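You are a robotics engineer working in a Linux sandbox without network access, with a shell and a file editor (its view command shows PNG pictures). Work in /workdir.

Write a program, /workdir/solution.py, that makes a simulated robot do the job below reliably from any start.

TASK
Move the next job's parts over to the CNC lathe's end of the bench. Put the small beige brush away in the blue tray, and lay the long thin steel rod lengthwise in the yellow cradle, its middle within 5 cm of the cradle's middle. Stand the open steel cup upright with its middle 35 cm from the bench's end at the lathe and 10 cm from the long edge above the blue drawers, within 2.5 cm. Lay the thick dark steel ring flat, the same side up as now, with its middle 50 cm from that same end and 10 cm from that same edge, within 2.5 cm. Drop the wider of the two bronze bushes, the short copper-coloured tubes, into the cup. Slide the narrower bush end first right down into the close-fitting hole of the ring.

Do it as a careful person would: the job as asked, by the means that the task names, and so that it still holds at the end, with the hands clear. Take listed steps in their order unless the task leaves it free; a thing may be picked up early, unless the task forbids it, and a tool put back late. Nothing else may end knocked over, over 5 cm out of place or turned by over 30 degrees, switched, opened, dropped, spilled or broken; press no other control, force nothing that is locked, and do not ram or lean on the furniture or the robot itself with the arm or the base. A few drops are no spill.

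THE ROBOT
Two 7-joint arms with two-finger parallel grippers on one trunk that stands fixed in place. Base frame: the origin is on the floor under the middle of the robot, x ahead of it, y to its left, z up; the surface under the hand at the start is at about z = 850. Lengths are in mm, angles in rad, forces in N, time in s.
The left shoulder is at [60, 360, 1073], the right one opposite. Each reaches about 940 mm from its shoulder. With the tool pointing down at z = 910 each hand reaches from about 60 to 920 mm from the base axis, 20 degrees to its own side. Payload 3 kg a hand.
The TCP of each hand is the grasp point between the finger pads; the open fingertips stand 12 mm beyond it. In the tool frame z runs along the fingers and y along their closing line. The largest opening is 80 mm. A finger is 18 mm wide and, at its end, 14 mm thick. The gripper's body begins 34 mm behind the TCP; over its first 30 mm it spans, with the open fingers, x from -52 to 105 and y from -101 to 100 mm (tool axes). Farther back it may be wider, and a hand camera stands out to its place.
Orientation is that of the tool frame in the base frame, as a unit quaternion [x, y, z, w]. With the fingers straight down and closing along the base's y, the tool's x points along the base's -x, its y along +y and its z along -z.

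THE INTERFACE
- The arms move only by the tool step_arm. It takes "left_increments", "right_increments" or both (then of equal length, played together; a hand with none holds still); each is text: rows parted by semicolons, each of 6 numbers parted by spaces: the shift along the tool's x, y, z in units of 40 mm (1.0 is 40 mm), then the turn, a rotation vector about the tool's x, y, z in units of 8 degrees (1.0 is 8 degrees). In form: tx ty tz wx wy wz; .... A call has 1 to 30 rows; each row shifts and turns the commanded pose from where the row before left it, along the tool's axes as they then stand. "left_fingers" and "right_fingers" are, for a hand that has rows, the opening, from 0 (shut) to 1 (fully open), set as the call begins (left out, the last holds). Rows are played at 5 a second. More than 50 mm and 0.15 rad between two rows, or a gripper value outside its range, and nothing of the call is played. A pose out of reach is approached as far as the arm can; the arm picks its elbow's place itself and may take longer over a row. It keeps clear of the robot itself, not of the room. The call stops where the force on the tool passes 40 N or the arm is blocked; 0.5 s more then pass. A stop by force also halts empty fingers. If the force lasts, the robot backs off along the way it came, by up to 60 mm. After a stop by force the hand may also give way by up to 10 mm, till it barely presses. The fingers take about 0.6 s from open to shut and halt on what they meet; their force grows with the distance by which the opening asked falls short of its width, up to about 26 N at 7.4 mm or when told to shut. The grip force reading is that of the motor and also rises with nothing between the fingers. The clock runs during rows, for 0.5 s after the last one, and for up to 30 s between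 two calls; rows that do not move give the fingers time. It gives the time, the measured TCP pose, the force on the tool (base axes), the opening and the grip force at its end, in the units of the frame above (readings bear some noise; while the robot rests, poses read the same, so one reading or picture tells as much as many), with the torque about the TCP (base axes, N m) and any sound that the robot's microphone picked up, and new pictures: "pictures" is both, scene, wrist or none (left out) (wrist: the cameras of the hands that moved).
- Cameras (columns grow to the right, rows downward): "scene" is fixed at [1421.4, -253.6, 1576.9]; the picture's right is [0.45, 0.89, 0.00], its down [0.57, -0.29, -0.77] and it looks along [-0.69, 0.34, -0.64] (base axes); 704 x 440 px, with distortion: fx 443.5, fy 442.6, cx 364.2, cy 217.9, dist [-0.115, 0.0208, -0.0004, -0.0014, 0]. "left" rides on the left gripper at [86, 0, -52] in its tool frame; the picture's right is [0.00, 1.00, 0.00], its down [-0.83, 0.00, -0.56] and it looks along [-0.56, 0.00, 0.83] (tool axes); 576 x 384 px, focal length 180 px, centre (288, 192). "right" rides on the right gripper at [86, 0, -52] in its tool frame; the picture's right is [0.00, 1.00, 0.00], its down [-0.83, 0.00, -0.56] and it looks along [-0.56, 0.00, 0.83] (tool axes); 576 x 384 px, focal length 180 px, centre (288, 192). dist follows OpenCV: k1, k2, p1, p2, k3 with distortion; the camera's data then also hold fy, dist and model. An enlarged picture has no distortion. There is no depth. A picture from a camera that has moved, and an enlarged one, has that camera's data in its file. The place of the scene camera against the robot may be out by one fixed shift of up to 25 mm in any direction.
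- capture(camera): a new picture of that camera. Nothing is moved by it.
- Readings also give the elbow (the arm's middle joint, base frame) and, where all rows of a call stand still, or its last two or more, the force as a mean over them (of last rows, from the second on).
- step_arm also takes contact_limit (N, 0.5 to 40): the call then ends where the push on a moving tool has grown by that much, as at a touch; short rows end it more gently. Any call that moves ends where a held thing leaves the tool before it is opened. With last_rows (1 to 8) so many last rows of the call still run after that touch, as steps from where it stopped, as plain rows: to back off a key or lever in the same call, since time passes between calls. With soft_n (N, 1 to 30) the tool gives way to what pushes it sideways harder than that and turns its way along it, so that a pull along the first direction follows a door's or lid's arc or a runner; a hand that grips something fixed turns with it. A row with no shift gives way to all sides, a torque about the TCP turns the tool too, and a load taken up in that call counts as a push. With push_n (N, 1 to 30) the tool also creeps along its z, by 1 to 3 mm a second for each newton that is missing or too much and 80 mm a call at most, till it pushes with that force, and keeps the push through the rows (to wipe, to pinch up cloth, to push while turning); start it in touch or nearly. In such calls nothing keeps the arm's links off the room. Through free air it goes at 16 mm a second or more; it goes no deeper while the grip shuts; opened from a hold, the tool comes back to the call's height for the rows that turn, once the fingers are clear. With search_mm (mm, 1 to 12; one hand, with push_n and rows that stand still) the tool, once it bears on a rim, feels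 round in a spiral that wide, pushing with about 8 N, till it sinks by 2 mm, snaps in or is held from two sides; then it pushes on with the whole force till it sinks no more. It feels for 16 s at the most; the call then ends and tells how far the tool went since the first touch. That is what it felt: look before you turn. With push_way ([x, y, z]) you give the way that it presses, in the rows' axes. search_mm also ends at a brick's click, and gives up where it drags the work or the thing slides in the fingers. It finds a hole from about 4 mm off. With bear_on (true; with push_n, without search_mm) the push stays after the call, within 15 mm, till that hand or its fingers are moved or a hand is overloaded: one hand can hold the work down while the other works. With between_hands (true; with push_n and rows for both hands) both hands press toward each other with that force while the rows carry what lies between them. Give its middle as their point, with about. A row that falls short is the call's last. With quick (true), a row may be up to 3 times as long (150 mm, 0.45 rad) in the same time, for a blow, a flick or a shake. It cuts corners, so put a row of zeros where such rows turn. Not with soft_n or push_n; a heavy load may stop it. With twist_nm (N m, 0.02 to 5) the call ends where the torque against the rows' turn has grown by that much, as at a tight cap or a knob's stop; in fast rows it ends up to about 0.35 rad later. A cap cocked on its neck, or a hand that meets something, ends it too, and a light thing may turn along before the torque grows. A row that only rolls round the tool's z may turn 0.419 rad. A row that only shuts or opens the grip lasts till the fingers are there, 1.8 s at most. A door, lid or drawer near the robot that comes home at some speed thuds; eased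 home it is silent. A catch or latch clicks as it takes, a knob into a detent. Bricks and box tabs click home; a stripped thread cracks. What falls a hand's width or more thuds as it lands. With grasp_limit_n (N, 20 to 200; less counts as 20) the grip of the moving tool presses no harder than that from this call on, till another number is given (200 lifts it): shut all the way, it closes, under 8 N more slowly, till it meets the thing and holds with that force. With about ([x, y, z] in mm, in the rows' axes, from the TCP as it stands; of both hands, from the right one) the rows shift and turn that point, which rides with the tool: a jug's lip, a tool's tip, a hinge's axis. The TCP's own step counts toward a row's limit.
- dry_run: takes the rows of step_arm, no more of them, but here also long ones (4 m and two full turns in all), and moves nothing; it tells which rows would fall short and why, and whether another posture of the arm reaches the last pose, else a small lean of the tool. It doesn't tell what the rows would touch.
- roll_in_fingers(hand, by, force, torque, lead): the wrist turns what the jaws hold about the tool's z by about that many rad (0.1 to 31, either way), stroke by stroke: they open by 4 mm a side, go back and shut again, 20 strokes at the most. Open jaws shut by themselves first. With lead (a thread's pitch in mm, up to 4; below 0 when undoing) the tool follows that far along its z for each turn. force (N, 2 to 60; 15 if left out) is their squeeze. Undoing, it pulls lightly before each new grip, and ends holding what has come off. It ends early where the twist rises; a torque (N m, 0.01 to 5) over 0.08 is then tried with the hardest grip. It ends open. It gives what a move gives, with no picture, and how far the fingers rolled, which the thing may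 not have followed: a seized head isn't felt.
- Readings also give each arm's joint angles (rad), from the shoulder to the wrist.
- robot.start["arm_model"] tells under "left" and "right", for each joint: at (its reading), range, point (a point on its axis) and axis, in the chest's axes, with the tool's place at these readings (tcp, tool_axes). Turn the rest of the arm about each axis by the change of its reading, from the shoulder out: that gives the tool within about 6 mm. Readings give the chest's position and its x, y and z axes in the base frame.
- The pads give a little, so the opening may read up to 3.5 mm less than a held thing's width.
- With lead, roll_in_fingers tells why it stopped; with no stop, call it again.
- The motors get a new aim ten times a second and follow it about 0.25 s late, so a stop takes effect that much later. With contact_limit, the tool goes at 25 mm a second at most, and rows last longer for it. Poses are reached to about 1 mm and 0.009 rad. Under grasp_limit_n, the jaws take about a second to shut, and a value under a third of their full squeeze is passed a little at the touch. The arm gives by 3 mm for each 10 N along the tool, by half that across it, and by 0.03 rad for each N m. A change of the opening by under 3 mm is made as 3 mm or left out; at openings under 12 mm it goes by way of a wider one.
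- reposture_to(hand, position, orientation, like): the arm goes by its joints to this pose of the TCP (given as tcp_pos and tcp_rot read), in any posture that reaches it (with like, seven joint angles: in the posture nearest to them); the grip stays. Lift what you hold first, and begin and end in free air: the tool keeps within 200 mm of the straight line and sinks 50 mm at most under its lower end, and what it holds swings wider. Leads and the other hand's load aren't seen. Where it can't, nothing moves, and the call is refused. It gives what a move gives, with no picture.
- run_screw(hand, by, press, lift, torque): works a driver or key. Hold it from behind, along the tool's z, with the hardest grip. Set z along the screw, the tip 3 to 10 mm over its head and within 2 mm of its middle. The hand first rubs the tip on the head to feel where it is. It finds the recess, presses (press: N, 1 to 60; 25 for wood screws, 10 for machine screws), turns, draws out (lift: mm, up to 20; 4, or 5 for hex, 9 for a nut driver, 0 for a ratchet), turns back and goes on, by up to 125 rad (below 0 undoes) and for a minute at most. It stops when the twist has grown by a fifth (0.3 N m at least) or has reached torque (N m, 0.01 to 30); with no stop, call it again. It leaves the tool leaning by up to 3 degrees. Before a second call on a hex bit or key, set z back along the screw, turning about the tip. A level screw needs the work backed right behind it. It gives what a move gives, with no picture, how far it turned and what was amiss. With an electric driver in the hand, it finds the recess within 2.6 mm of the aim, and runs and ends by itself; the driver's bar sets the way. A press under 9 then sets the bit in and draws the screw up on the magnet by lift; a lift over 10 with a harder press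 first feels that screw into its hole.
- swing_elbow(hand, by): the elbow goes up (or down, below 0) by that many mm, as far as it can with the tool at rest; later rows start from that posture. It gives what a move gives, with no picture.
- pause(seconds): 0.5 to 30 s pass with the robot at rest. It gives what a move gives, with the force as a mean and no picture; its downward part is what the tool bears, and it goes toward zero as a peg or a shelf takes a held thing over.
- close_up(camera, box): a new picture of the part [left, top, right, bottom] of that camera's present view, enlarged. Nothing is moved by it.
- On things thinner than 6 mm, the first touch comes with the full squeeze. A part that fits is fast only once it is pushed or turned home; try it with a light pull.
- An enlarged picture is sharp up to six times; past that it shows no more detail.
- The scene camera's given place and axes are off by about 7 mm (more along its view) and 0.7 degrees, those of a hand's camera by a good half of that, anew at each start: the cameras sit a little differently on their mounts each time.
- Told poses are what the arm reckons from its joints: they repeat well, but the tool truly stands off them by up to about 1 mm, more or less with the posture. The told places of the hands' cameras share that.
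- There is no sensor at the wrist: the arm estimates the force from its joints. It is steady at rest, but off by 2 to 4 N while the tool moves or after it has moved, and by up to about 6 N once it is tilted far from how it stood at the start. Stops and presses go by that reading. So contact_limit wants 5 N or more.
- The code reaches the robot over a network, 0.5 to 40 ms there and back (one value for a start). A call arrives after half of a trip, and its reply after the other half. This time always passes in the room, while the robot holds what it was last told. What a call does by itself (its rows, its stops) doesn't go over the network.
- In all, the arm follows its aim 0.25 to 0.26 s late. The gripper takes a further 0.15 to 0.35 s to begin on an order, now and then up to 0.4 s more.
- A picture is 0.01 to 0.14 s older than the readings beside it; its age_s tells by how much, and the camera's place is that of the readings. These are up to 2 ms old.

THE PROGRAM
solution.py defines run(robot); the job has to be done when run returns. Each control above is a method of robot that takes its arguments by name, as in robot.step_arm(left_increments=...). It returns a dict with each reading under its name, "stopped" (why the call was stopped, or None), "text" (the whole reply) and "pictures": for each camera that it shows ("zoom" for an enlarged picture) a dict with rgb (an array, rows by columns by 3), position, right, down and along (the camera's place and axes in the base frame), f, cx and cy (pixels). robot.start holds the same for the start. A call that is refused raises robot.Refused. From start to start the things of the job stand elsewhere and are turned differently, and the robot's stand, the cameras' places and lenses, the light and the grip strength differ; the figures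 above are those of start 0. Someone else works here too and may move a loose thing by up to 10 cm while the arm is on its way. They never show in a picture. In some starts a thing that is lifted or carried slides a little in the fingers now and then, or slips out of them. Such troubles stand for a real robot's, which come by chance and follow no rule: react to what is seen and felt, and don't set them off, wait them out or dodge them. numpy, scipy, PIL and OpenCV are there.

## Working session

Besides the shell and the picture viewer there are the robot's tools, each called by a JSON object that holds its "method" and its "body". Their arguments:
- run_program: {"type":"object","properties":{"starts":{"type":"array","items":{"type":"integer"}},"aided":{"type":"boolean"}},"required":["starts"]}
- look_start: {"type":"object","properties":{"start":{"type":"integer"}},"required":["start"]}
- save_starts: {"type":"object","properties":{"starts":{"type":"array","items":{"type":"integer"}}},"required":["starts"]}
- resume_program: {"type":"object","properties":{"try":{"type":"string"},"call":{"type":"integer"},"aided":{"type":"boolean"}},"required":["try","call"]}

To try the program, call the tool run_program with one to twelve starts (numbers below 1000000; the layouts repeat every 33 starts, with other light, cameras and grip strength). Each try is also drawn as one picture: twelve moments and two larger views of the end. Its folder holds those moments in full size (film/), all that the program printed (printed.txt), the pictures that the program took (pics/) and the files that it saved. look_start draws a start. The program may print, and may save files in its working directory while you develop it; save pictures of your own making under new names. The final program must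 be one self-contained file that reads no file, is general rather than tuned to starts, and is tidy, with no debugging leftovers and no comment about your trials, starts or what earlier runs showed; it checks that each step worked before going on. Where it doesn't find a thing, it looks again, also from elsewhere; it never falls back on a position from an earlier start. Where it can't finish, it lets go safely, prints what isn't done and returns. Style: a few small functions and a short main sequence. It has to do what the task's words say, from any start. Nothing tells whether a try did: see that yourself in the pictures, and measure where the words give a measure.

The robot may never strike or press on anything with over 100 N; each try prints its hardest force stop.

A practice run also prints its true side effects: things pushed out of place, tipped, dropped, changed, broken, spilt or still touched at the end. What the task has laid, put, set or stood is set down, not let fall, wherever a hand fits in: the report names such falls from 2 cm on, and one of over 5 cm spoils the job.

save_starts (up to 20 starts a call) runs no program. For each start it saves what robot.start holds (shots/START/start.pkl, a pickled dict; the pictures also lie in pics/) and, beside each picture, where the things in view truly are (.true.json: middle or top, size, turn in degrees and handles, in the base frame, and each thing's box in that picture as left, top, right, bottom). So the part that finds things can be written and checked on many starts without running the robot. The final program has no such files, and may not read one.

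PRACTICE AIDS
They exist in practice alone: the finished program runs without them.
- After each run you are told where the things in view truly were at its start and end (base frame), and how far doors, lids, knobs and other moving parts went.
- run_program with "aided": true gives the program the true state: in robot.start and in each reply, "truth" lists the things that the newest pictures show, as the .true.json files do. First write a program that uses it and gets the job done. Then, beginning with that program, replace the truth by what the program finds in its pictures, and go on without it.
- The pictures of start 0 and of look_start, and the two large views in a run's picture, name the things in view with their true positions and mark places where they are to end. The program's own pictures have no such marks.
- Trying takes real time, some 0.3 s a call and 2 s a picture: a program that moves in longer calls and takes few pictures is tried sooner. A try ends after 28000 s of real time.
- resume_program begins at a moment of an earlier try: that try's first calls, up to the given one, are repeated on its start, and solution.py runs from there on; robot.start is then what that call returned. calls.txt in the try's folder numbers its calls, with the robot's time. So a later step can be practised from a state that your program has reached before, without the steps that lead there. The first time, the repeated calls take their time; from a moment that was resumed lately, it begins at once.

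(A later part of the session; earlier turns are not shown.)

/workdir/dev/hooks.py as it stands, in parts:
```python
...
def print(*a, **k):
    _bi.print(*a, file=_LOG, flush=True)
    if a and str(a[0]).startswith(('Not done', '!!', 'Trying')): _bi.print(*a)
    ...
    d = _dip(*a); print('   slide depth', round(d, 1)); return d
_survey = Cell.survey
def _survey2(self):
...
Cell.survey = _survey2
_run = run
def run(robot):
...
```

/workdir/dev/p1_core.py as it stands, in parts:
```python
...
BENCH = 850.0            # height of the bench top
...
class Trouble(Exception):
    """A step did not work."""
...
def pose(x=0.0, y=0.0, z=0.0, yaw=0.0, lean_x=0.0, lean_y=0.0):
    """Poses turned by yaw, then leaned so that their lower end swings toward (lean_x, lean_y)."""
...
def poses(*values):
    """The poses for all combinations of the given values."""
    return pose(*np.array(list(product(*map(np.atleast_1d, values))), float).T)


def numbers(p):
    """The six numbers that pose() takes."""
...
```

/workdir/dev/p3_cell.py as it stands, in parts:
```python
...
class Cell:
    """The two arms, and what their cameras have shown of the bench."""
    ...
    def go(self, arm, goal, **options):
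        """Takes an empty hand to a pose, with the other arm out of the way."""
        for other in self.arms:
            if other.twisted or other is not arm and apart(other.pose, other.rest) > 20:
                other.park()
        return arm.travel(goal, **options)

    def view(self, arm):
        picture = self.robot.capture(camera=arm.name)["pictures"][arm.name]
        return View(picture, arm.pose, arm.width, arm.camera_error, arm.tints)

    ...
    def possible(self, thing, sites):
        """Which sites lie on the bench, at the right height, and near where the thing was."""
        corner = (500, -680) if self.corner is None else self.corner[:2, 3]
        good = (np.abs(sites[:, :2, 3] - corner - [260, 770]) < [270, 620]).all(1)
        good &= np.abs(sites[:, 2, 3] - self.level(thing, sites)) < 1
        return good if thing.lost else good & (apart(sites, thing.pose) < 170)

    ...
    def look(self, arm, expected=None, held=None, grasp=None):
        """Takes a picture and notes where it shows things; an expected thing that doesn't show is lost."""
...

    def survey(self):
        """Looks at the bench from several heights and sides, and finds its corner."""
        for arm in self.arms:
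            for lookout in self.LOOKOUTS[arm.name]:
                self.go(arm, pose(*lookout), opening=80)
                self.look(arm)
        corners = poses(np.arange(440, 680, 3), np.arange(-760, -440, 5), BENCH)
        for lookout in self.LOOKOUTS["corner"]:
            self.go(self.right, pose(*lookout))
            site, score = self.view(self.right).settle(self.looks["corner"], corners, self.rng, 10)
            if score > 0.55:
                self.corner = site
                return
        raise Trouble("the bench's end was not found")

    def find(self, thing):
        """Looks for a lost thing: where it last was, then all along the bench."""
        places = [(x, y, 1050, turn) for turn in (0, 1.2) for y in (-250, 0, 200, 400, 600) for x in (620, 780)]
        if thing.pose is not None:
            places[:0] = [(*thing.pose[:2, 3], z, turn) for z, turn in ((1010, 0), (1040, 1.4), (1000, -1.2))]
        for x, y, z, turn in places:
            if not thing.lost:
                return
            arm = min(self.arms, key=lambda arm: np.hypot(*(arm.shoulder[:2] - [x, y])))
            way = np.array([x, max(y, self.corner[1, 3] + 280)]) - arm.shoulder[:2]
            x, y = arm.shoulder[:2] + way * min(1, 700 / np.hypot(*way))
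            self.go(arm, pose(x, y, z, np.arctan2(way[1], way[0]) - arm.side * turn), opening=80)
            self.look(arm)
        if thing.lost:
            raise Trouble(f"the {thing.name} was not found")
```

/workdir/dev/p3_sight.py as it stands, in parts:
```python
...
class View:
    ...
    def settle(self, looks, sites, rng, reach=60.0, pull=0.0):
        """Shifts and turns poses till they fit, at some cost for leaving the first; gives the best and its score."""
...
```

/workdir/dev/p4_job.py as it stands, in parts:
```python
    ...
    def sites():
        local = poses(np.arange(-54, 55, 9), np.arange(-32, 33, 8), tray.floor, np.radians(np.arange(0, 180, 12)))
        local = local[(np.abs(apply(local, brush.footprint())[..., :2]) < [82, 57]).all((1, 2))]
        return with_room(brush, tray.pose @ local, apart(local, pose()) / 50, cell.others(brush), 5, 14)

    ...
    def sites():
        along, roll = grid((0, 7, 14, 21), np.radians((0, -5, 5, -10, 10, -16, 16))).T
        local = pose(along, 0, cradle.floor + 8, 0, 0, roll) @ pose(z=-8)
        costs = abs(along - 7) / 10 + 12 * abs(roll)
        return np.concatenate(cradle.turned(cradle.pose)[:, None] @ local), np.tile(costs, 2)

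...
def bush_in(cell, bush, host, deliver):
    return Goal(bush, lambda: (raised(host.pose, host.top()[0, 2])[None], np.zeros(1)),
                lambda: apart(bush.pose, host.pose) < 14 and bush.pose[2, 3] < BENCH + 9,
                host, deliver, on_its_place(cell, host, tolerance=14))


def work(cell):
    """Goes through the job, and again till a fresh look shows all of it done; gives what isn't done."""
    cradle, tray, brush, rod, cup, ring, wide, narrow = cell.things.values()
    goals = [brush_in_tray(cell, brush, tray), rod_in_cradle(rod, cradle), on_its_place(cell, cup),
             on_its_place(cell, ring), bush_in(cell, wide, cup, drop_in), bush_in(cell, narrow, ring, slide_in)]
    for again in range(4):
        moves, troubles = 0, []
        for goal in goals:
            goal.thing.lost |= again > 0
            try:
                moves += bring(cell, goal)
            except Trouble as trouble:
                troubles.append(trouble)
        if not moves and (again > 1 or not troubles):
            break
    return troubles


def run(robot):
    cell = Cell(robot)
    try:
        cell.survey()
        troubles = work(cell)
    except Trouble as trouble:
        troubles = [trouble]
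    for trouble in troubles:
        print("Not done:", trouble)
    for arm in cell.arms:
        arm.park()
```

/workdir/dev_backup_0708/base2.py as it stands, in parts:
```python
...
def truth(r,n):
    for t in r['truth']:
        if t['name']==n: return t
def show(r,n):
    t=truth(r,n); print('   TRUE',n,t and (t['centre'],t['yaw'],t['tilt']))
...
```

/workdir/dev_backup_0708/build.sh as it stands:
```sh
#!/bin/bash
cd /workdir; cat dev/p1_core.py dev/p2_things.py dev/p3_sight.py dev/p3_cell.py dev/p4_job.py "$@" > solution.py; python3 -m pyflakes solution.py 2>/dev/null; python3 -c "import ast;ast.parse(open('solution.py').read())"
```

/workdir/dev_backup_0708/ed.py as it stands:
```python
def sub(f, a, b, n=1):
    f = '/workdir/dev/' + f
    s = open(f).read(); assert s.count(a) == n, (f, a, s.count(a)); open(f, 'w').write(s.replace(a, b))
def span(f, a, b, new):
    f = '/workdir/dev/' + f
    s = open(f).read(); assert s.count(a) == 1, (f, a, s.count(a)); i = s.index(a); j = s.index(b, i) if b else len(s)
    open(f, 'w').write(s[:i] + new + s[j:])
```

View /workdir/dev/m1.png

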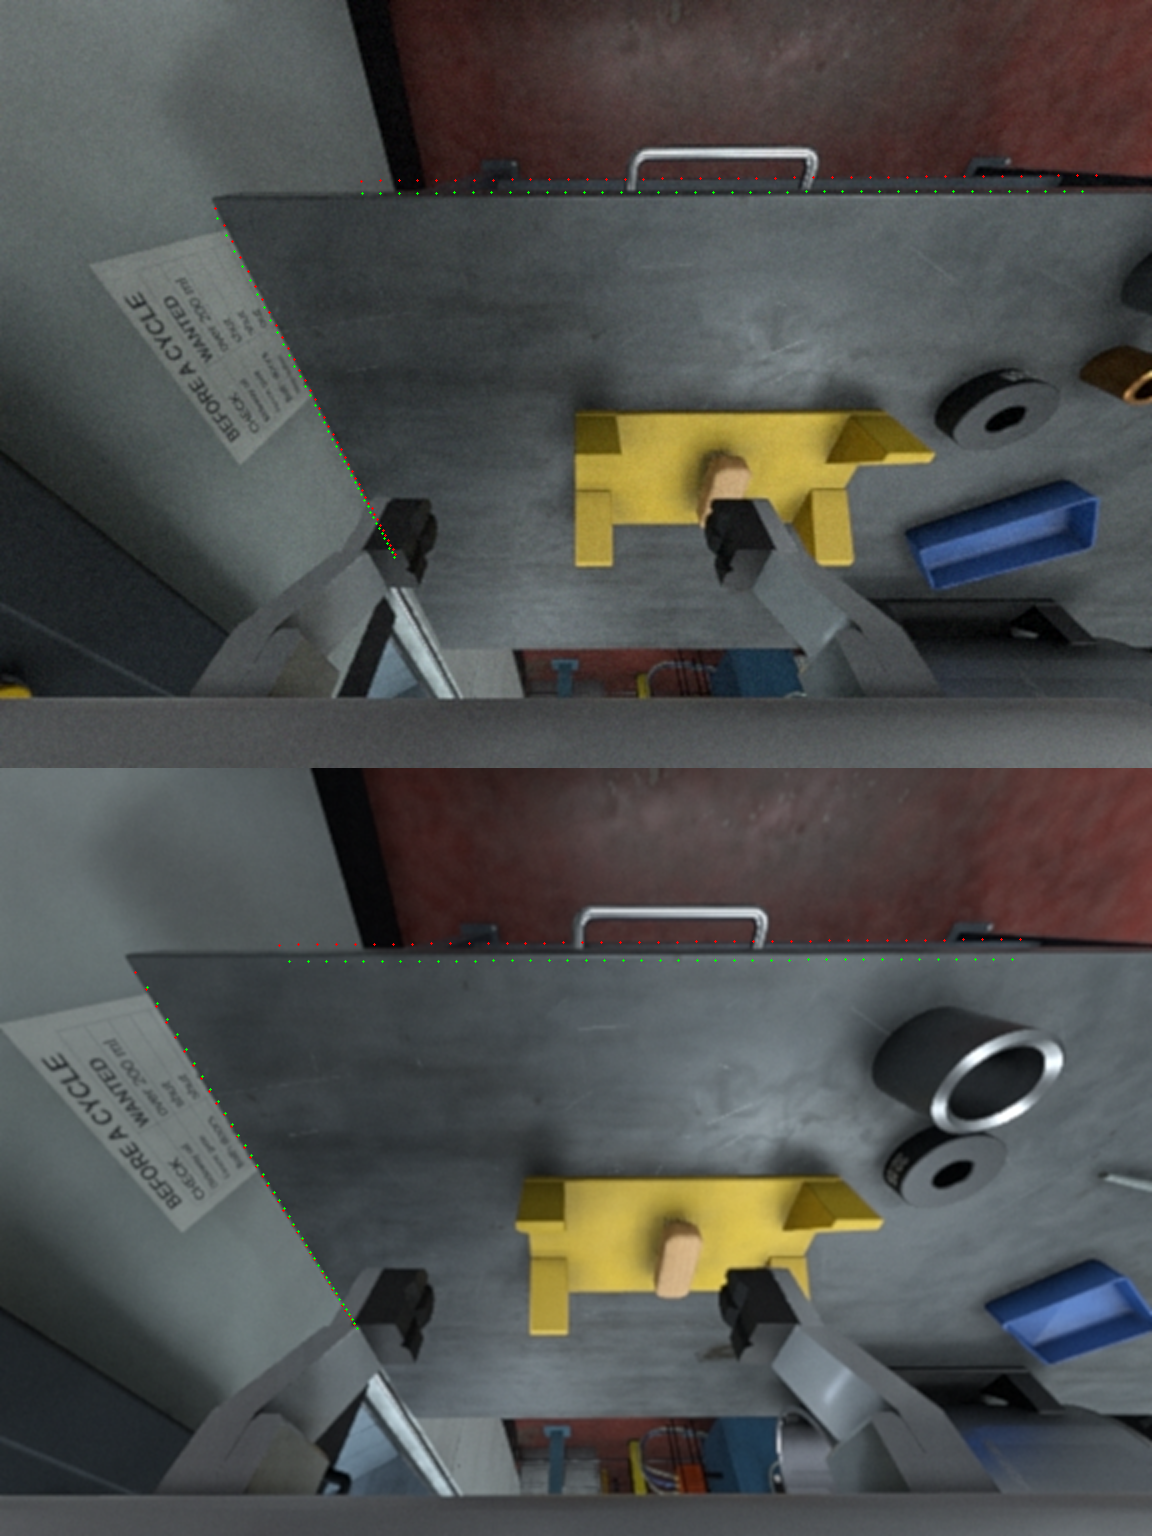

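```bash
cd /workdir; python3 - <<'E'
import sys; sys.path.insert(0,'dev')
from ed import *
span('p3_cell.py','''    def survey(self):''','''    def find(self, thing):''','''    def survey(self):
        """Looks at the bench from several heights and sides."""
        for arm in self.arms:
            for lookout in self.LOOKOUTS[arm.name]:
                self.go(arm, pose(*lookout), opening=80)
                self.look(arm)

    def find_corner(self):
        """Finds the corner roughly, then from just inside the long edge, where the bench's front doesn't show."""
        corners = poses(np.arange(440, 680, 3), np.arange(-760, -440, 5), BENCH)
        for x, *rest in self.LOOKOUTS["corner"]:
            for last in (False, True):
                self.go(self.right, pose(x, *rest))
                site, score = self.view(self.right).settle(self.looks["corner"], corners, self.rng, 10)
                if score < 0.55:
                    break
                if last:
                    return site
                x = site[0, 3] + 115
        raise Trouble("the bench's end was not found")

''')
sub('p4_job.py','''        cell.survey()
''','''        cell.survey()
        cell.corner = cell.find_corner()
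''')
sub('p4_job.py','tolerance=14','tolerance=13')
span('hooks.py','_survey = Cell.survey','_run = run','''_fc = Cell.find_corner
def _fc2(self):
    c = _fc(self); p = SPY.truth.get('strip', {}).get('top')
    print('corner', numbers(c)[[0, 1, 3]].round(3), p and (p[0] - 123, p[1] - 700)); return c
Cell.find_corner = _fc2
''')
open('dev/x_corner.py','w').write('''
def work(cell):
    return []
''')
E
dev/build.sh dev/x_corner.py dev/hooks.py
```

```text
(no output)
```

{"method": "run_program", "body": {"starts": [165,168,132,148], "aided": true}}

```text
start 165: the program ran to its end; ended at 57 s after 27 calls; force stops 0; side effects: none; picture: runs/026_start165/film.png
truly, at the start (base frame, mm): small hand brush middle [840.0, -150.0, 877.0], turned 0.0 degrees; bush tray top [949.0, 218.0, 854.0], turned 126.0 degrees; long drift middle [796.0, 498.0, 858.0], turned 8.0 degrees; yellow cradle seat top [840.0, -150.0, 877.0], turned -90.0 degrees; steel housing middle [621.0, 160.0, 880.0], turned -159.0 degrees; bench front strip top [695.0, 150.0, 850.0], turned -90.0 degrees; ring gauge middle [750.0, 90.0, 862.0], turned -90.0 degrees; large bronze bush middle [707.0, 175.0, 867.0], turned -16.0 degrees; small bronze bush middle [687.0, 367.0, 867.0], turned -169.0 degrees; ring gauge bore top [750.0, 90.0, 850.0], turned -90.0 degrees; yellow cradle middle [840.0, -150.0, 881.0], turned -90.0 degrees; work light switch middle [660.0, -557.0, 1208.0], turned to 30.0 degrees (shut -30.0, open 30.0); turret index button middle [650.0, -562.0, 1078.0], slid to -0.0 (shut 0.0, open 4.0); lathe emergency stop middle [490.0, -545.0, 1205.0], slid to 0.0 (shut 0.0, open 7.0); spindle jog button middle [550.0, -562.0, 1078.0], slid to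 -0.0 (shut 0.0, open 4.0); chuck button middle [750.0, -562.0, 1078.0], slid to -0.0 (shut 0.0, open 4.0)
truly, at the end (base frame, mm): small hand brush middle [840.0, -150.0, 877.0], turned 0.0 degrees; bush tray top [949.0, 218.0, 854.0], turned 126.0 degrees; long drift middle [796.0, 498.0, 858.0], turned 8.0 degrees; yellow cradle seat top [840.0, -150.0, 877.0], turned -90.0 degrees; steel housing middle [621.0, 160.0, 880.0], turned -159.0 degrees; bench front strip top [695.0, 150.0, 850.0], turned -90.0 degrees; ring gauge middle [750.0, 90.0, 862.0], turned -90.0 degrees; large bronze bush middle [707.0, 175.0, 867.0], turned -16.0 degrees; small bronze bush middle [687.0, 367.0, 867.0], turned -169.0 degrees; ring gauge bore top [750.0, 90.0, 850.0], turned -90.0 degrees; lube button middle [450.0, -562.0, 1078.0], slid to -0.0 (shut 0.0, open 4.0); lathe emergency stop middle [490.0, -545.0, 1205.0], slid to 0.0 (shut 0.0, open 7.0); spindle jog button middle [550.0, -562.0, 1078.0], slid to -0.0 (shut 0.0, open 4.0); turret index button middle [650.0, -562.0, 1078.0], slid to -0.0 (shut 0.0, open 4.0); work light switch middle [660.0, -557.0, 1208.0], turned to 30.0 degrees (shut -30.0, open 30.0); warm-up button middle [610.0, -562.0, 1418.0], slid to -0.0 (shut 0.0, open 4.0)
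truly, parts that move: work light switch turns from -30 (shut) to 30 (open) degrees: 30 at the start, 30 to 30 on the way, 30 at the end; turret index button slides from 0 (shut) to 4 (open) mm: -0 at the start, -0 to -0 on the way, -0 at the end; lathe emergency stop slides from 0 (shut) to 7 (open) mm: 0 at the start, 0 to 0 on the way, 0 at the end; spindle jog button slides from 0 (shut) to 4 (open) mm: -0 at the start, -0 to -0 on the way, -0 at the end; chuck button slides from 0 (shut) to 4 (open) mm: -0 at the start, -0 to -0 on the way, -0 at the end; lube button slides from 0 (shut) to 4 (open) mm: -0 at the start, -0 to -0 on the way, -0 at the end; warm-up button slides from 0 (shut) to 4 (open) mm: -0 at the start, -0 to -0 on the way, -0 at the end; left bench drawer slides from 0 (shut) to 400 (open) mm: 0 at the start, 0 to 0 on the way, 0 at the end

start 168: the program ran to its end; ended at 57 s after 27 calls; force stops 0; side effects: none; picture: runs/026_start168/film.png
truly, at the start (base frame, mm): small hand brush middle [840.0, -200.0, 877.0], turned 0.0 degrees; bush tray top [972.0, 321.0, 854.0], turned 52.0 degrees; long drift middle [785.0, 338.0, 858.0], turned -102.0 degrees; yellow cradle seat top [840.0, -200.0, 877.0], turned -90.0 degrees; steel housing middle [639.0, -35.0, 880.0], turned -170.0 degrees; bench front strip top [695.0, 100.0, 850.0], turned -90.0 degrees; ring gauge middle [738.0, 27.0, 862.0], turned 6.0 degrees; large bronze bush middle [680.0, 313.0, 867.0], turned -42.0 degrees; small bronze bush middle [615.0, 220.0, 867.0], turned -90.0 degrees; ring gauge bore top [738.0, 27.0, 850.0], turned 6.0 degrees; lathe emergency stop middle [490.0, -595.0, 1205.0], slid to 0.0 (shut 0.0, open 7.0);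 work light switch middle [660.0, -607.0, 1208.0], turned to 30.0 degrees (shut -30.0, open 30.0); lube button middle [450.0, -612.0, 1078.0], slid to -0.0 (shut 0.0, open 4.0); spindle jog button middle [550.0, -612.0, 1078.0], slid to -0.0 (shut 0.0, open 4.0)
truly, at the end (base frame, mm): small hand brush middle [840.0, -200.0, 877.0], turned 0.0 degrees; bush tray top [972.0, 321.0, 854.0], turned 52.0 degrees; long drift middle [785.0, 338.0, 858.0], turned -102.0 degrees; yellow cradle seat top [840.0, -200.0, 877.0], turned -90.0 degrees; steel housing middle [639.0, -35.0, 880.0], turned -170.0 degrees; bench front strip top [695.0, 100.0, 850.0], turned -90.0 degrees; ring gauge middle [738.0, 27.0, 862.0], turned 6.0 degrees; large bronze bush middle [680.0, 313.0, 867.0], turned -42.0 degrees; small bronze bush middle [615.0, 220.0, 867.0], turned -90.0 degrees; ring gauge bore top [738.0, 27.0, 850.0], turned 6.0 degrees; lube button middle [450.0, -612.0, 1078.0], slid to -0.0 (shut 0.0, open 4.0); lathe emergency stop middle [490.0, -595.0, 1205.0], slid to 0.0 (shut 0.0, open 7.0); spindle jog button middle [550.0, -612.0, 1078.0], slid to -0.0 (shut 0.0, open 4.0); turret index button middle [650.0, -612.0, 1078.0], slid to -0.0 (shut 0.0, open 4.0); work light switch middle [660.0, -607.0, 1208.0], turned to 30.0 degrees (shut -30.0, open 30.0)
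truly, parts that move: lathe emergency stop slides from 0 (shut) to 7 (open) mm: 0 at the start, 0 to 0 on the way, 0 at the end; work light switch turns from -30 (shut) to 30 (open) degrees: 30 at the start, 30 to 30 on the way, 30 at the end; lube button slides from 0 (shut) to 4 (open) mm: -0 at the start, -0 to -0 on the way, -0 at the end; spindle jog button slides from 0 (shut) to 4 (open) mm: -0 at the start, -0 to -0 on the way, -0 at the end; turret index button slides from 0 (shut) to 4 (open) mm: -0 at the start, -0 to -0 on the way, -0 at the end; kitchen scale tare button slides from 0 (shut) to 2 (open) mm: -0 at the start, -0 to -0 on the way, -0 at the end; left bench drawer slides from 0 (shut) to 400 (open) mm: 0 at the start, 0 to 0 on the way, 0 at the end; right bench drawer slides from 0 (shut) to 400 (open) mm: 0 at the start, 0 to 0 on the way, 0 at the end

start 132: the program ran to its end; ended at 58 s after 27 calls; force stops 0; side effects: none; picture: runs/026_start132/film.png
truly, at the start (base frame, mm): small hand brush middle [840.0, -150.0, 877.0], turned 0.0 degrees; bush tray top [949.0, 218.0, 854.0], turned 126.0 degrees; long drift middle [796.0, 498.0, 858.0], turned 8.0 degrees; yellow cradle seat top [840.0, -150.0, 877.0], turned -90.0 degrees; steel housing middle [621.0, 160.0, 880.0], turned -159.0 degrees; bench front strip top [695.0, 150.0, 850.0], turned -90.0 degrees; ring gauge middle [750.0, 90.0, 862.0], turned -90.0 degrees; large bronze bush middle [707.0, 175.0, 867.0], turned -16.0 degrees; small bronze bush middle [687.0, 367.0, 867.0], turned -169.0 degrees; ring gauge bore top [750.0, 90.0, 850.0], turned -90.0 degrees; yellow cradle middle [840.0, -150.0, 881.0], turned -90.0 degrees
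truly, at the end (base frame, mm): small hand brush middle [840.0, -150.0, 877.0], turned 0.0 degrees; bush tray top [949.0, 218.0, 854.0], turned 126.0 degrees; long drift middle [796.0, 498.0, 858.0], turned 8.0 degrees; yellow cradle seat top [840.0, -150.0, 877.0], turned -90.0 degrees; steel housing middle [621.0, 160.0, 880.0], turned -159.0 degrees; bench front strip top [695.0, 150.0, 850.0], turned -90.0 degrees; ring gauge middle [750.0, 90.0, 862.0], turned -90.0 degrees; large bronze bush middle [707.0, 175.0, 867.0], turned -16.0 degrees; small bronze bush middle [687.0, 367.0, 867.0], turned -169.0 degrees; ring gauge bore top [750.0, 90.0, 850.0], turned -90.0 degrees; lube button middle [450.0, -562.0, 1078.0], slid to -0.0 (shut 0.0, open 4.0); spindle jog button middle [550.0, -562.0, 1078.0], slid to -0.0 (shut 0.0, open 4.0); turret index button middle [650.0, -562.0, 1078.0], slid to -0.0 (shut 0.0, open 4.0)
truly, parts that move: lube button slides from 0 (shut) to 4 (open) mm: -0 at the start, -0 to -0 on the way, -0 at the end; spindle jog button slides from 0 (shut) to 4 (open) mm: -0 at the start, -0 to -0 on the way, -0 at the end; turret index button slides from 0 (shut) to 4 (open) mm: -0 at the start, -0 to -0 on the way, -0 at the end; left bench drawer slides from 0 (shut) to 400 (open) mm: 0 at the start, 0 to 0 on the way, 0 at the end; kitchen scale tare button slides from 0 (shut) to 2 (open) mm: -0 at the start, -0 to -0 on the way, -0 at the end; right bench drawer slides from 0 (shut) to 400 (open) mm: 0 at the start, 0 to 0 on the way, 0 at the end; chuck button slides from 0 (shut) to 4 (open) mm: -0 at the start, -0 to -0 on the way, -0 at the end; cycle stop button slides from 0 (shut) to 4 (open) mm: -0 at the start, -0 to -0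 on the way, -0 at the end

start 148: the program ran to its end; ended at 56 s after 27 calls; force stops 0; side effects: none; picture: runs/026_start148/film.png
truly, at the start (base frame, mm): small hand brush middle [790.0, -250.0, 877.0], turned 0.0 degrees; bush tray top [956.0, 160.0, 854.0], turned -133.0 degrees; long drift middle [557.0, 296.0, 858.0], turned 70.0 degrees; yellow cradle seat top [790.0, -250.0, 877.0], turned -90.0 degrees; steel housing middle [576.0, -65.0, 880.0], turned -129.0 degrees; bench front strip top [645.0, 50.0, 850.0], turned -90.0 degrees; ring gauge middle [745.0, 95.0, 862.0], turned 35.0 degrees; large bronze bush middle [757.0, 274.0, 867.0], turned -42.0 degrees; small bronze bush middle [646.0, 270.0, 867.0], turned 132.0 degrees; ring gauge bore top [745.0, 95.0, 850.0], turned 35.0 degrees; yellow cradle middle [790.0, -250.0, 881.0], turned -90.0 degrees
truly, at the end (base frame, mm): small hand brush middle [790.0, -250.0, 877.0], turned 0.0 degrees; bush tray top [956.0, 160.0, 854.0], turned -133.0 degrees; long drift middle [557.0, 296.0, 858.0], turned 70.0 degrees; yellow cradle seat top [790.0, -250.0, 877.0], turned -90.0 degrees; steel housing middle [576.0, -65.0, 880.0], turned -129.0 degrees; bench front strip top [645.0, 50.0, 850.0], turned -90.0 degrees; ring gauge middle [745.0, 95.0, 862.0], turned 35.0 degrees; large bronze bush middle [757.0, 274.0, 867.0], turned -42.0 degrees; small bronze bush middle [646.0, 270.0, 867.0], turned 132.0 degrees; ring gauge bore top [745.0, 95.0, 850.0], turned 35.0 degrees; lathe emergency stop middle [440.0, -645.0, 1205.0], slid to 0.0 (shut 0.0, open 7.0); lube button middle [400.0, -662.0, 1078.0], slid to -0.0 (shut 0.0, open 4.0); spindle jog button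 middle [500.0, -662.0, 1078.0], slid to -0.0 (shut 0.0, open 4.0); turret index button middle [600.0, -662.0, 1078.0], slid to -0.0 (shut 0.0, open 4.0); work light switch middle [610.0, -657.0, 1208.0], turned to 30.0 degrees (shut -30.0, open 30.0)
truly, parts that move: lathe emergency stop slides from 0 (shut) to 7 (open) mm: 0 at the start, 0 to 0 on the way, 0 at the end; lube button slides from 0 (shut) to 4 (open) mm: -0 at the start, -0 to -0 on the way, -0 at the end; spindle jog button slides from 0 (shut) to 4 (open) mm: -0 at the start, -0 to -0 on the way, -0 at the end; turret index button slides from 0 (shut) to 4 (open) mm: -0 at the start, -0 to -0 on the way, -0 at the end; work light switch turns from -30 (shut) to 30 (open) degrees: 30 at the start, 30 to 30 on the way, 30 at the end; kitchen scale tare button slides from 0 (shut) to 2 (open) mm: -0 at the start, -0 to -0 on the way, -0 at the end; left bench drawer slides from 0 (shut) to 400 (open) mm: 0 at the start, 0 to 0 on the way, 0 at the end; right bench drawer slides from 0 (shut) to 400 (open) mm: 0 at the start, 0 to 0 on the way, 0 at the end
```

```bash
cd /workdir; grep corner runs/026_*/log.txt
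```

```text
runs/026_start132/log.txt:corner [ 570.541 -552.851    0.   ] (572.0, -550.0)
runs/026_start148/log.txt:corner [ 518.774 -646.65    -0.004] (522.0, -650.0)
runs/026_start165/log.txt:corner [ 569.464 -548.327   -0.001] (572.0, -550.0)
runs/026_start168/log.txt:corner [ 568.611 -599.428   -0.002] (572.0, -600.0)
```

```bash
cd /workdir; python3 - <<'E'
import sys; sys.path.insert(0,'dev')
from ed import *
span('p3_cell.py','''    def survey(self):''','''    def find(self, thing):''','''    def find_corner(self):
        """Finds the corner; once it is roughly known, from just inside the long edge, where no front shows."""
        corners = poses(np.arange(440, 680, 3), np.arange(-760, -440, 5), BENCH)
        for x, *rest in self.LOOKOUTS["corner"]:
            self.go(self.right, pose(x if self.corner is None else self.corner[0, 3] + 115, *rest))
            site, score = self.view(self.right).settle(self.looks["corner"], corners, self.rng, 10)
            if score > 0.55:
                return site
        raise Trouble("the bench's end was not found")

    def survey(self):
        """Looks at the bench from several heights and sides."""
        self.corner = self.find_corner()
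        for arm in self.arms:
            for lookout in self.LOOKOUTS[arm.name]:
                self.go(arm, pose(*lookout), opening=80)
                self.look(arm)
        self.corner = self.find_corner()

''')
sub('p4_job.py','''        cell.corner = cell.find_corner()
''','')
sub('p3_cell.py','''        corner = (500, -680) if self.corner is None else self.corner[:2, 3]
        good = (np.abs(sites[:, :2, 3] - corner - [260, 770]) < [270, 620]).all(1)
''','''        good = (np.abs(sites[:, :2, 3] - self.corner[:2, 3] - [260, 770]) < [270, 620]).all(1)
''')
E
dev/build.sh dev/hooks.py; grep -n "corner" dev/p3_cell.py
```

```text
10:                "corner": [(630, -300, 1070, 0), (640, -320, 1030, -0.5), (600, -280, 1110, -0.2)]}
17:        self.corner = None      # of the bench at the lathe: x runs from the long edge, y from the end
45:        good = (np.abs(sites[:, :2, 3] - self.corner[:2, 3] - [260, 770]) < [270, 620]).all(1)
163:    def find_corner(self):
164:        """Finds the corner; once it is roughly known, from just inside the long edge, where no front shows."""
165:        corners = poses(np.arange(440, 680, 3), np.arange(-760, -440, 5), BENCH)
166:        for x, *rest in self.LOOKOUTS["corner"]:
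167:            self.go(self.right, pose(x if self.corner is None else self.corner[0, 3] + 115, *rest))
168:            site, score = self.view(self.right).settle(self.looks["corner"], corners, self.rng, 10)
175:        self.corner = self.find_corner()
180:        self.corner = self.find_corner()
191:            way = np.array([x, max(y, self.corner[1, 3] + 280)]) - arm.shoulder[:2]
```

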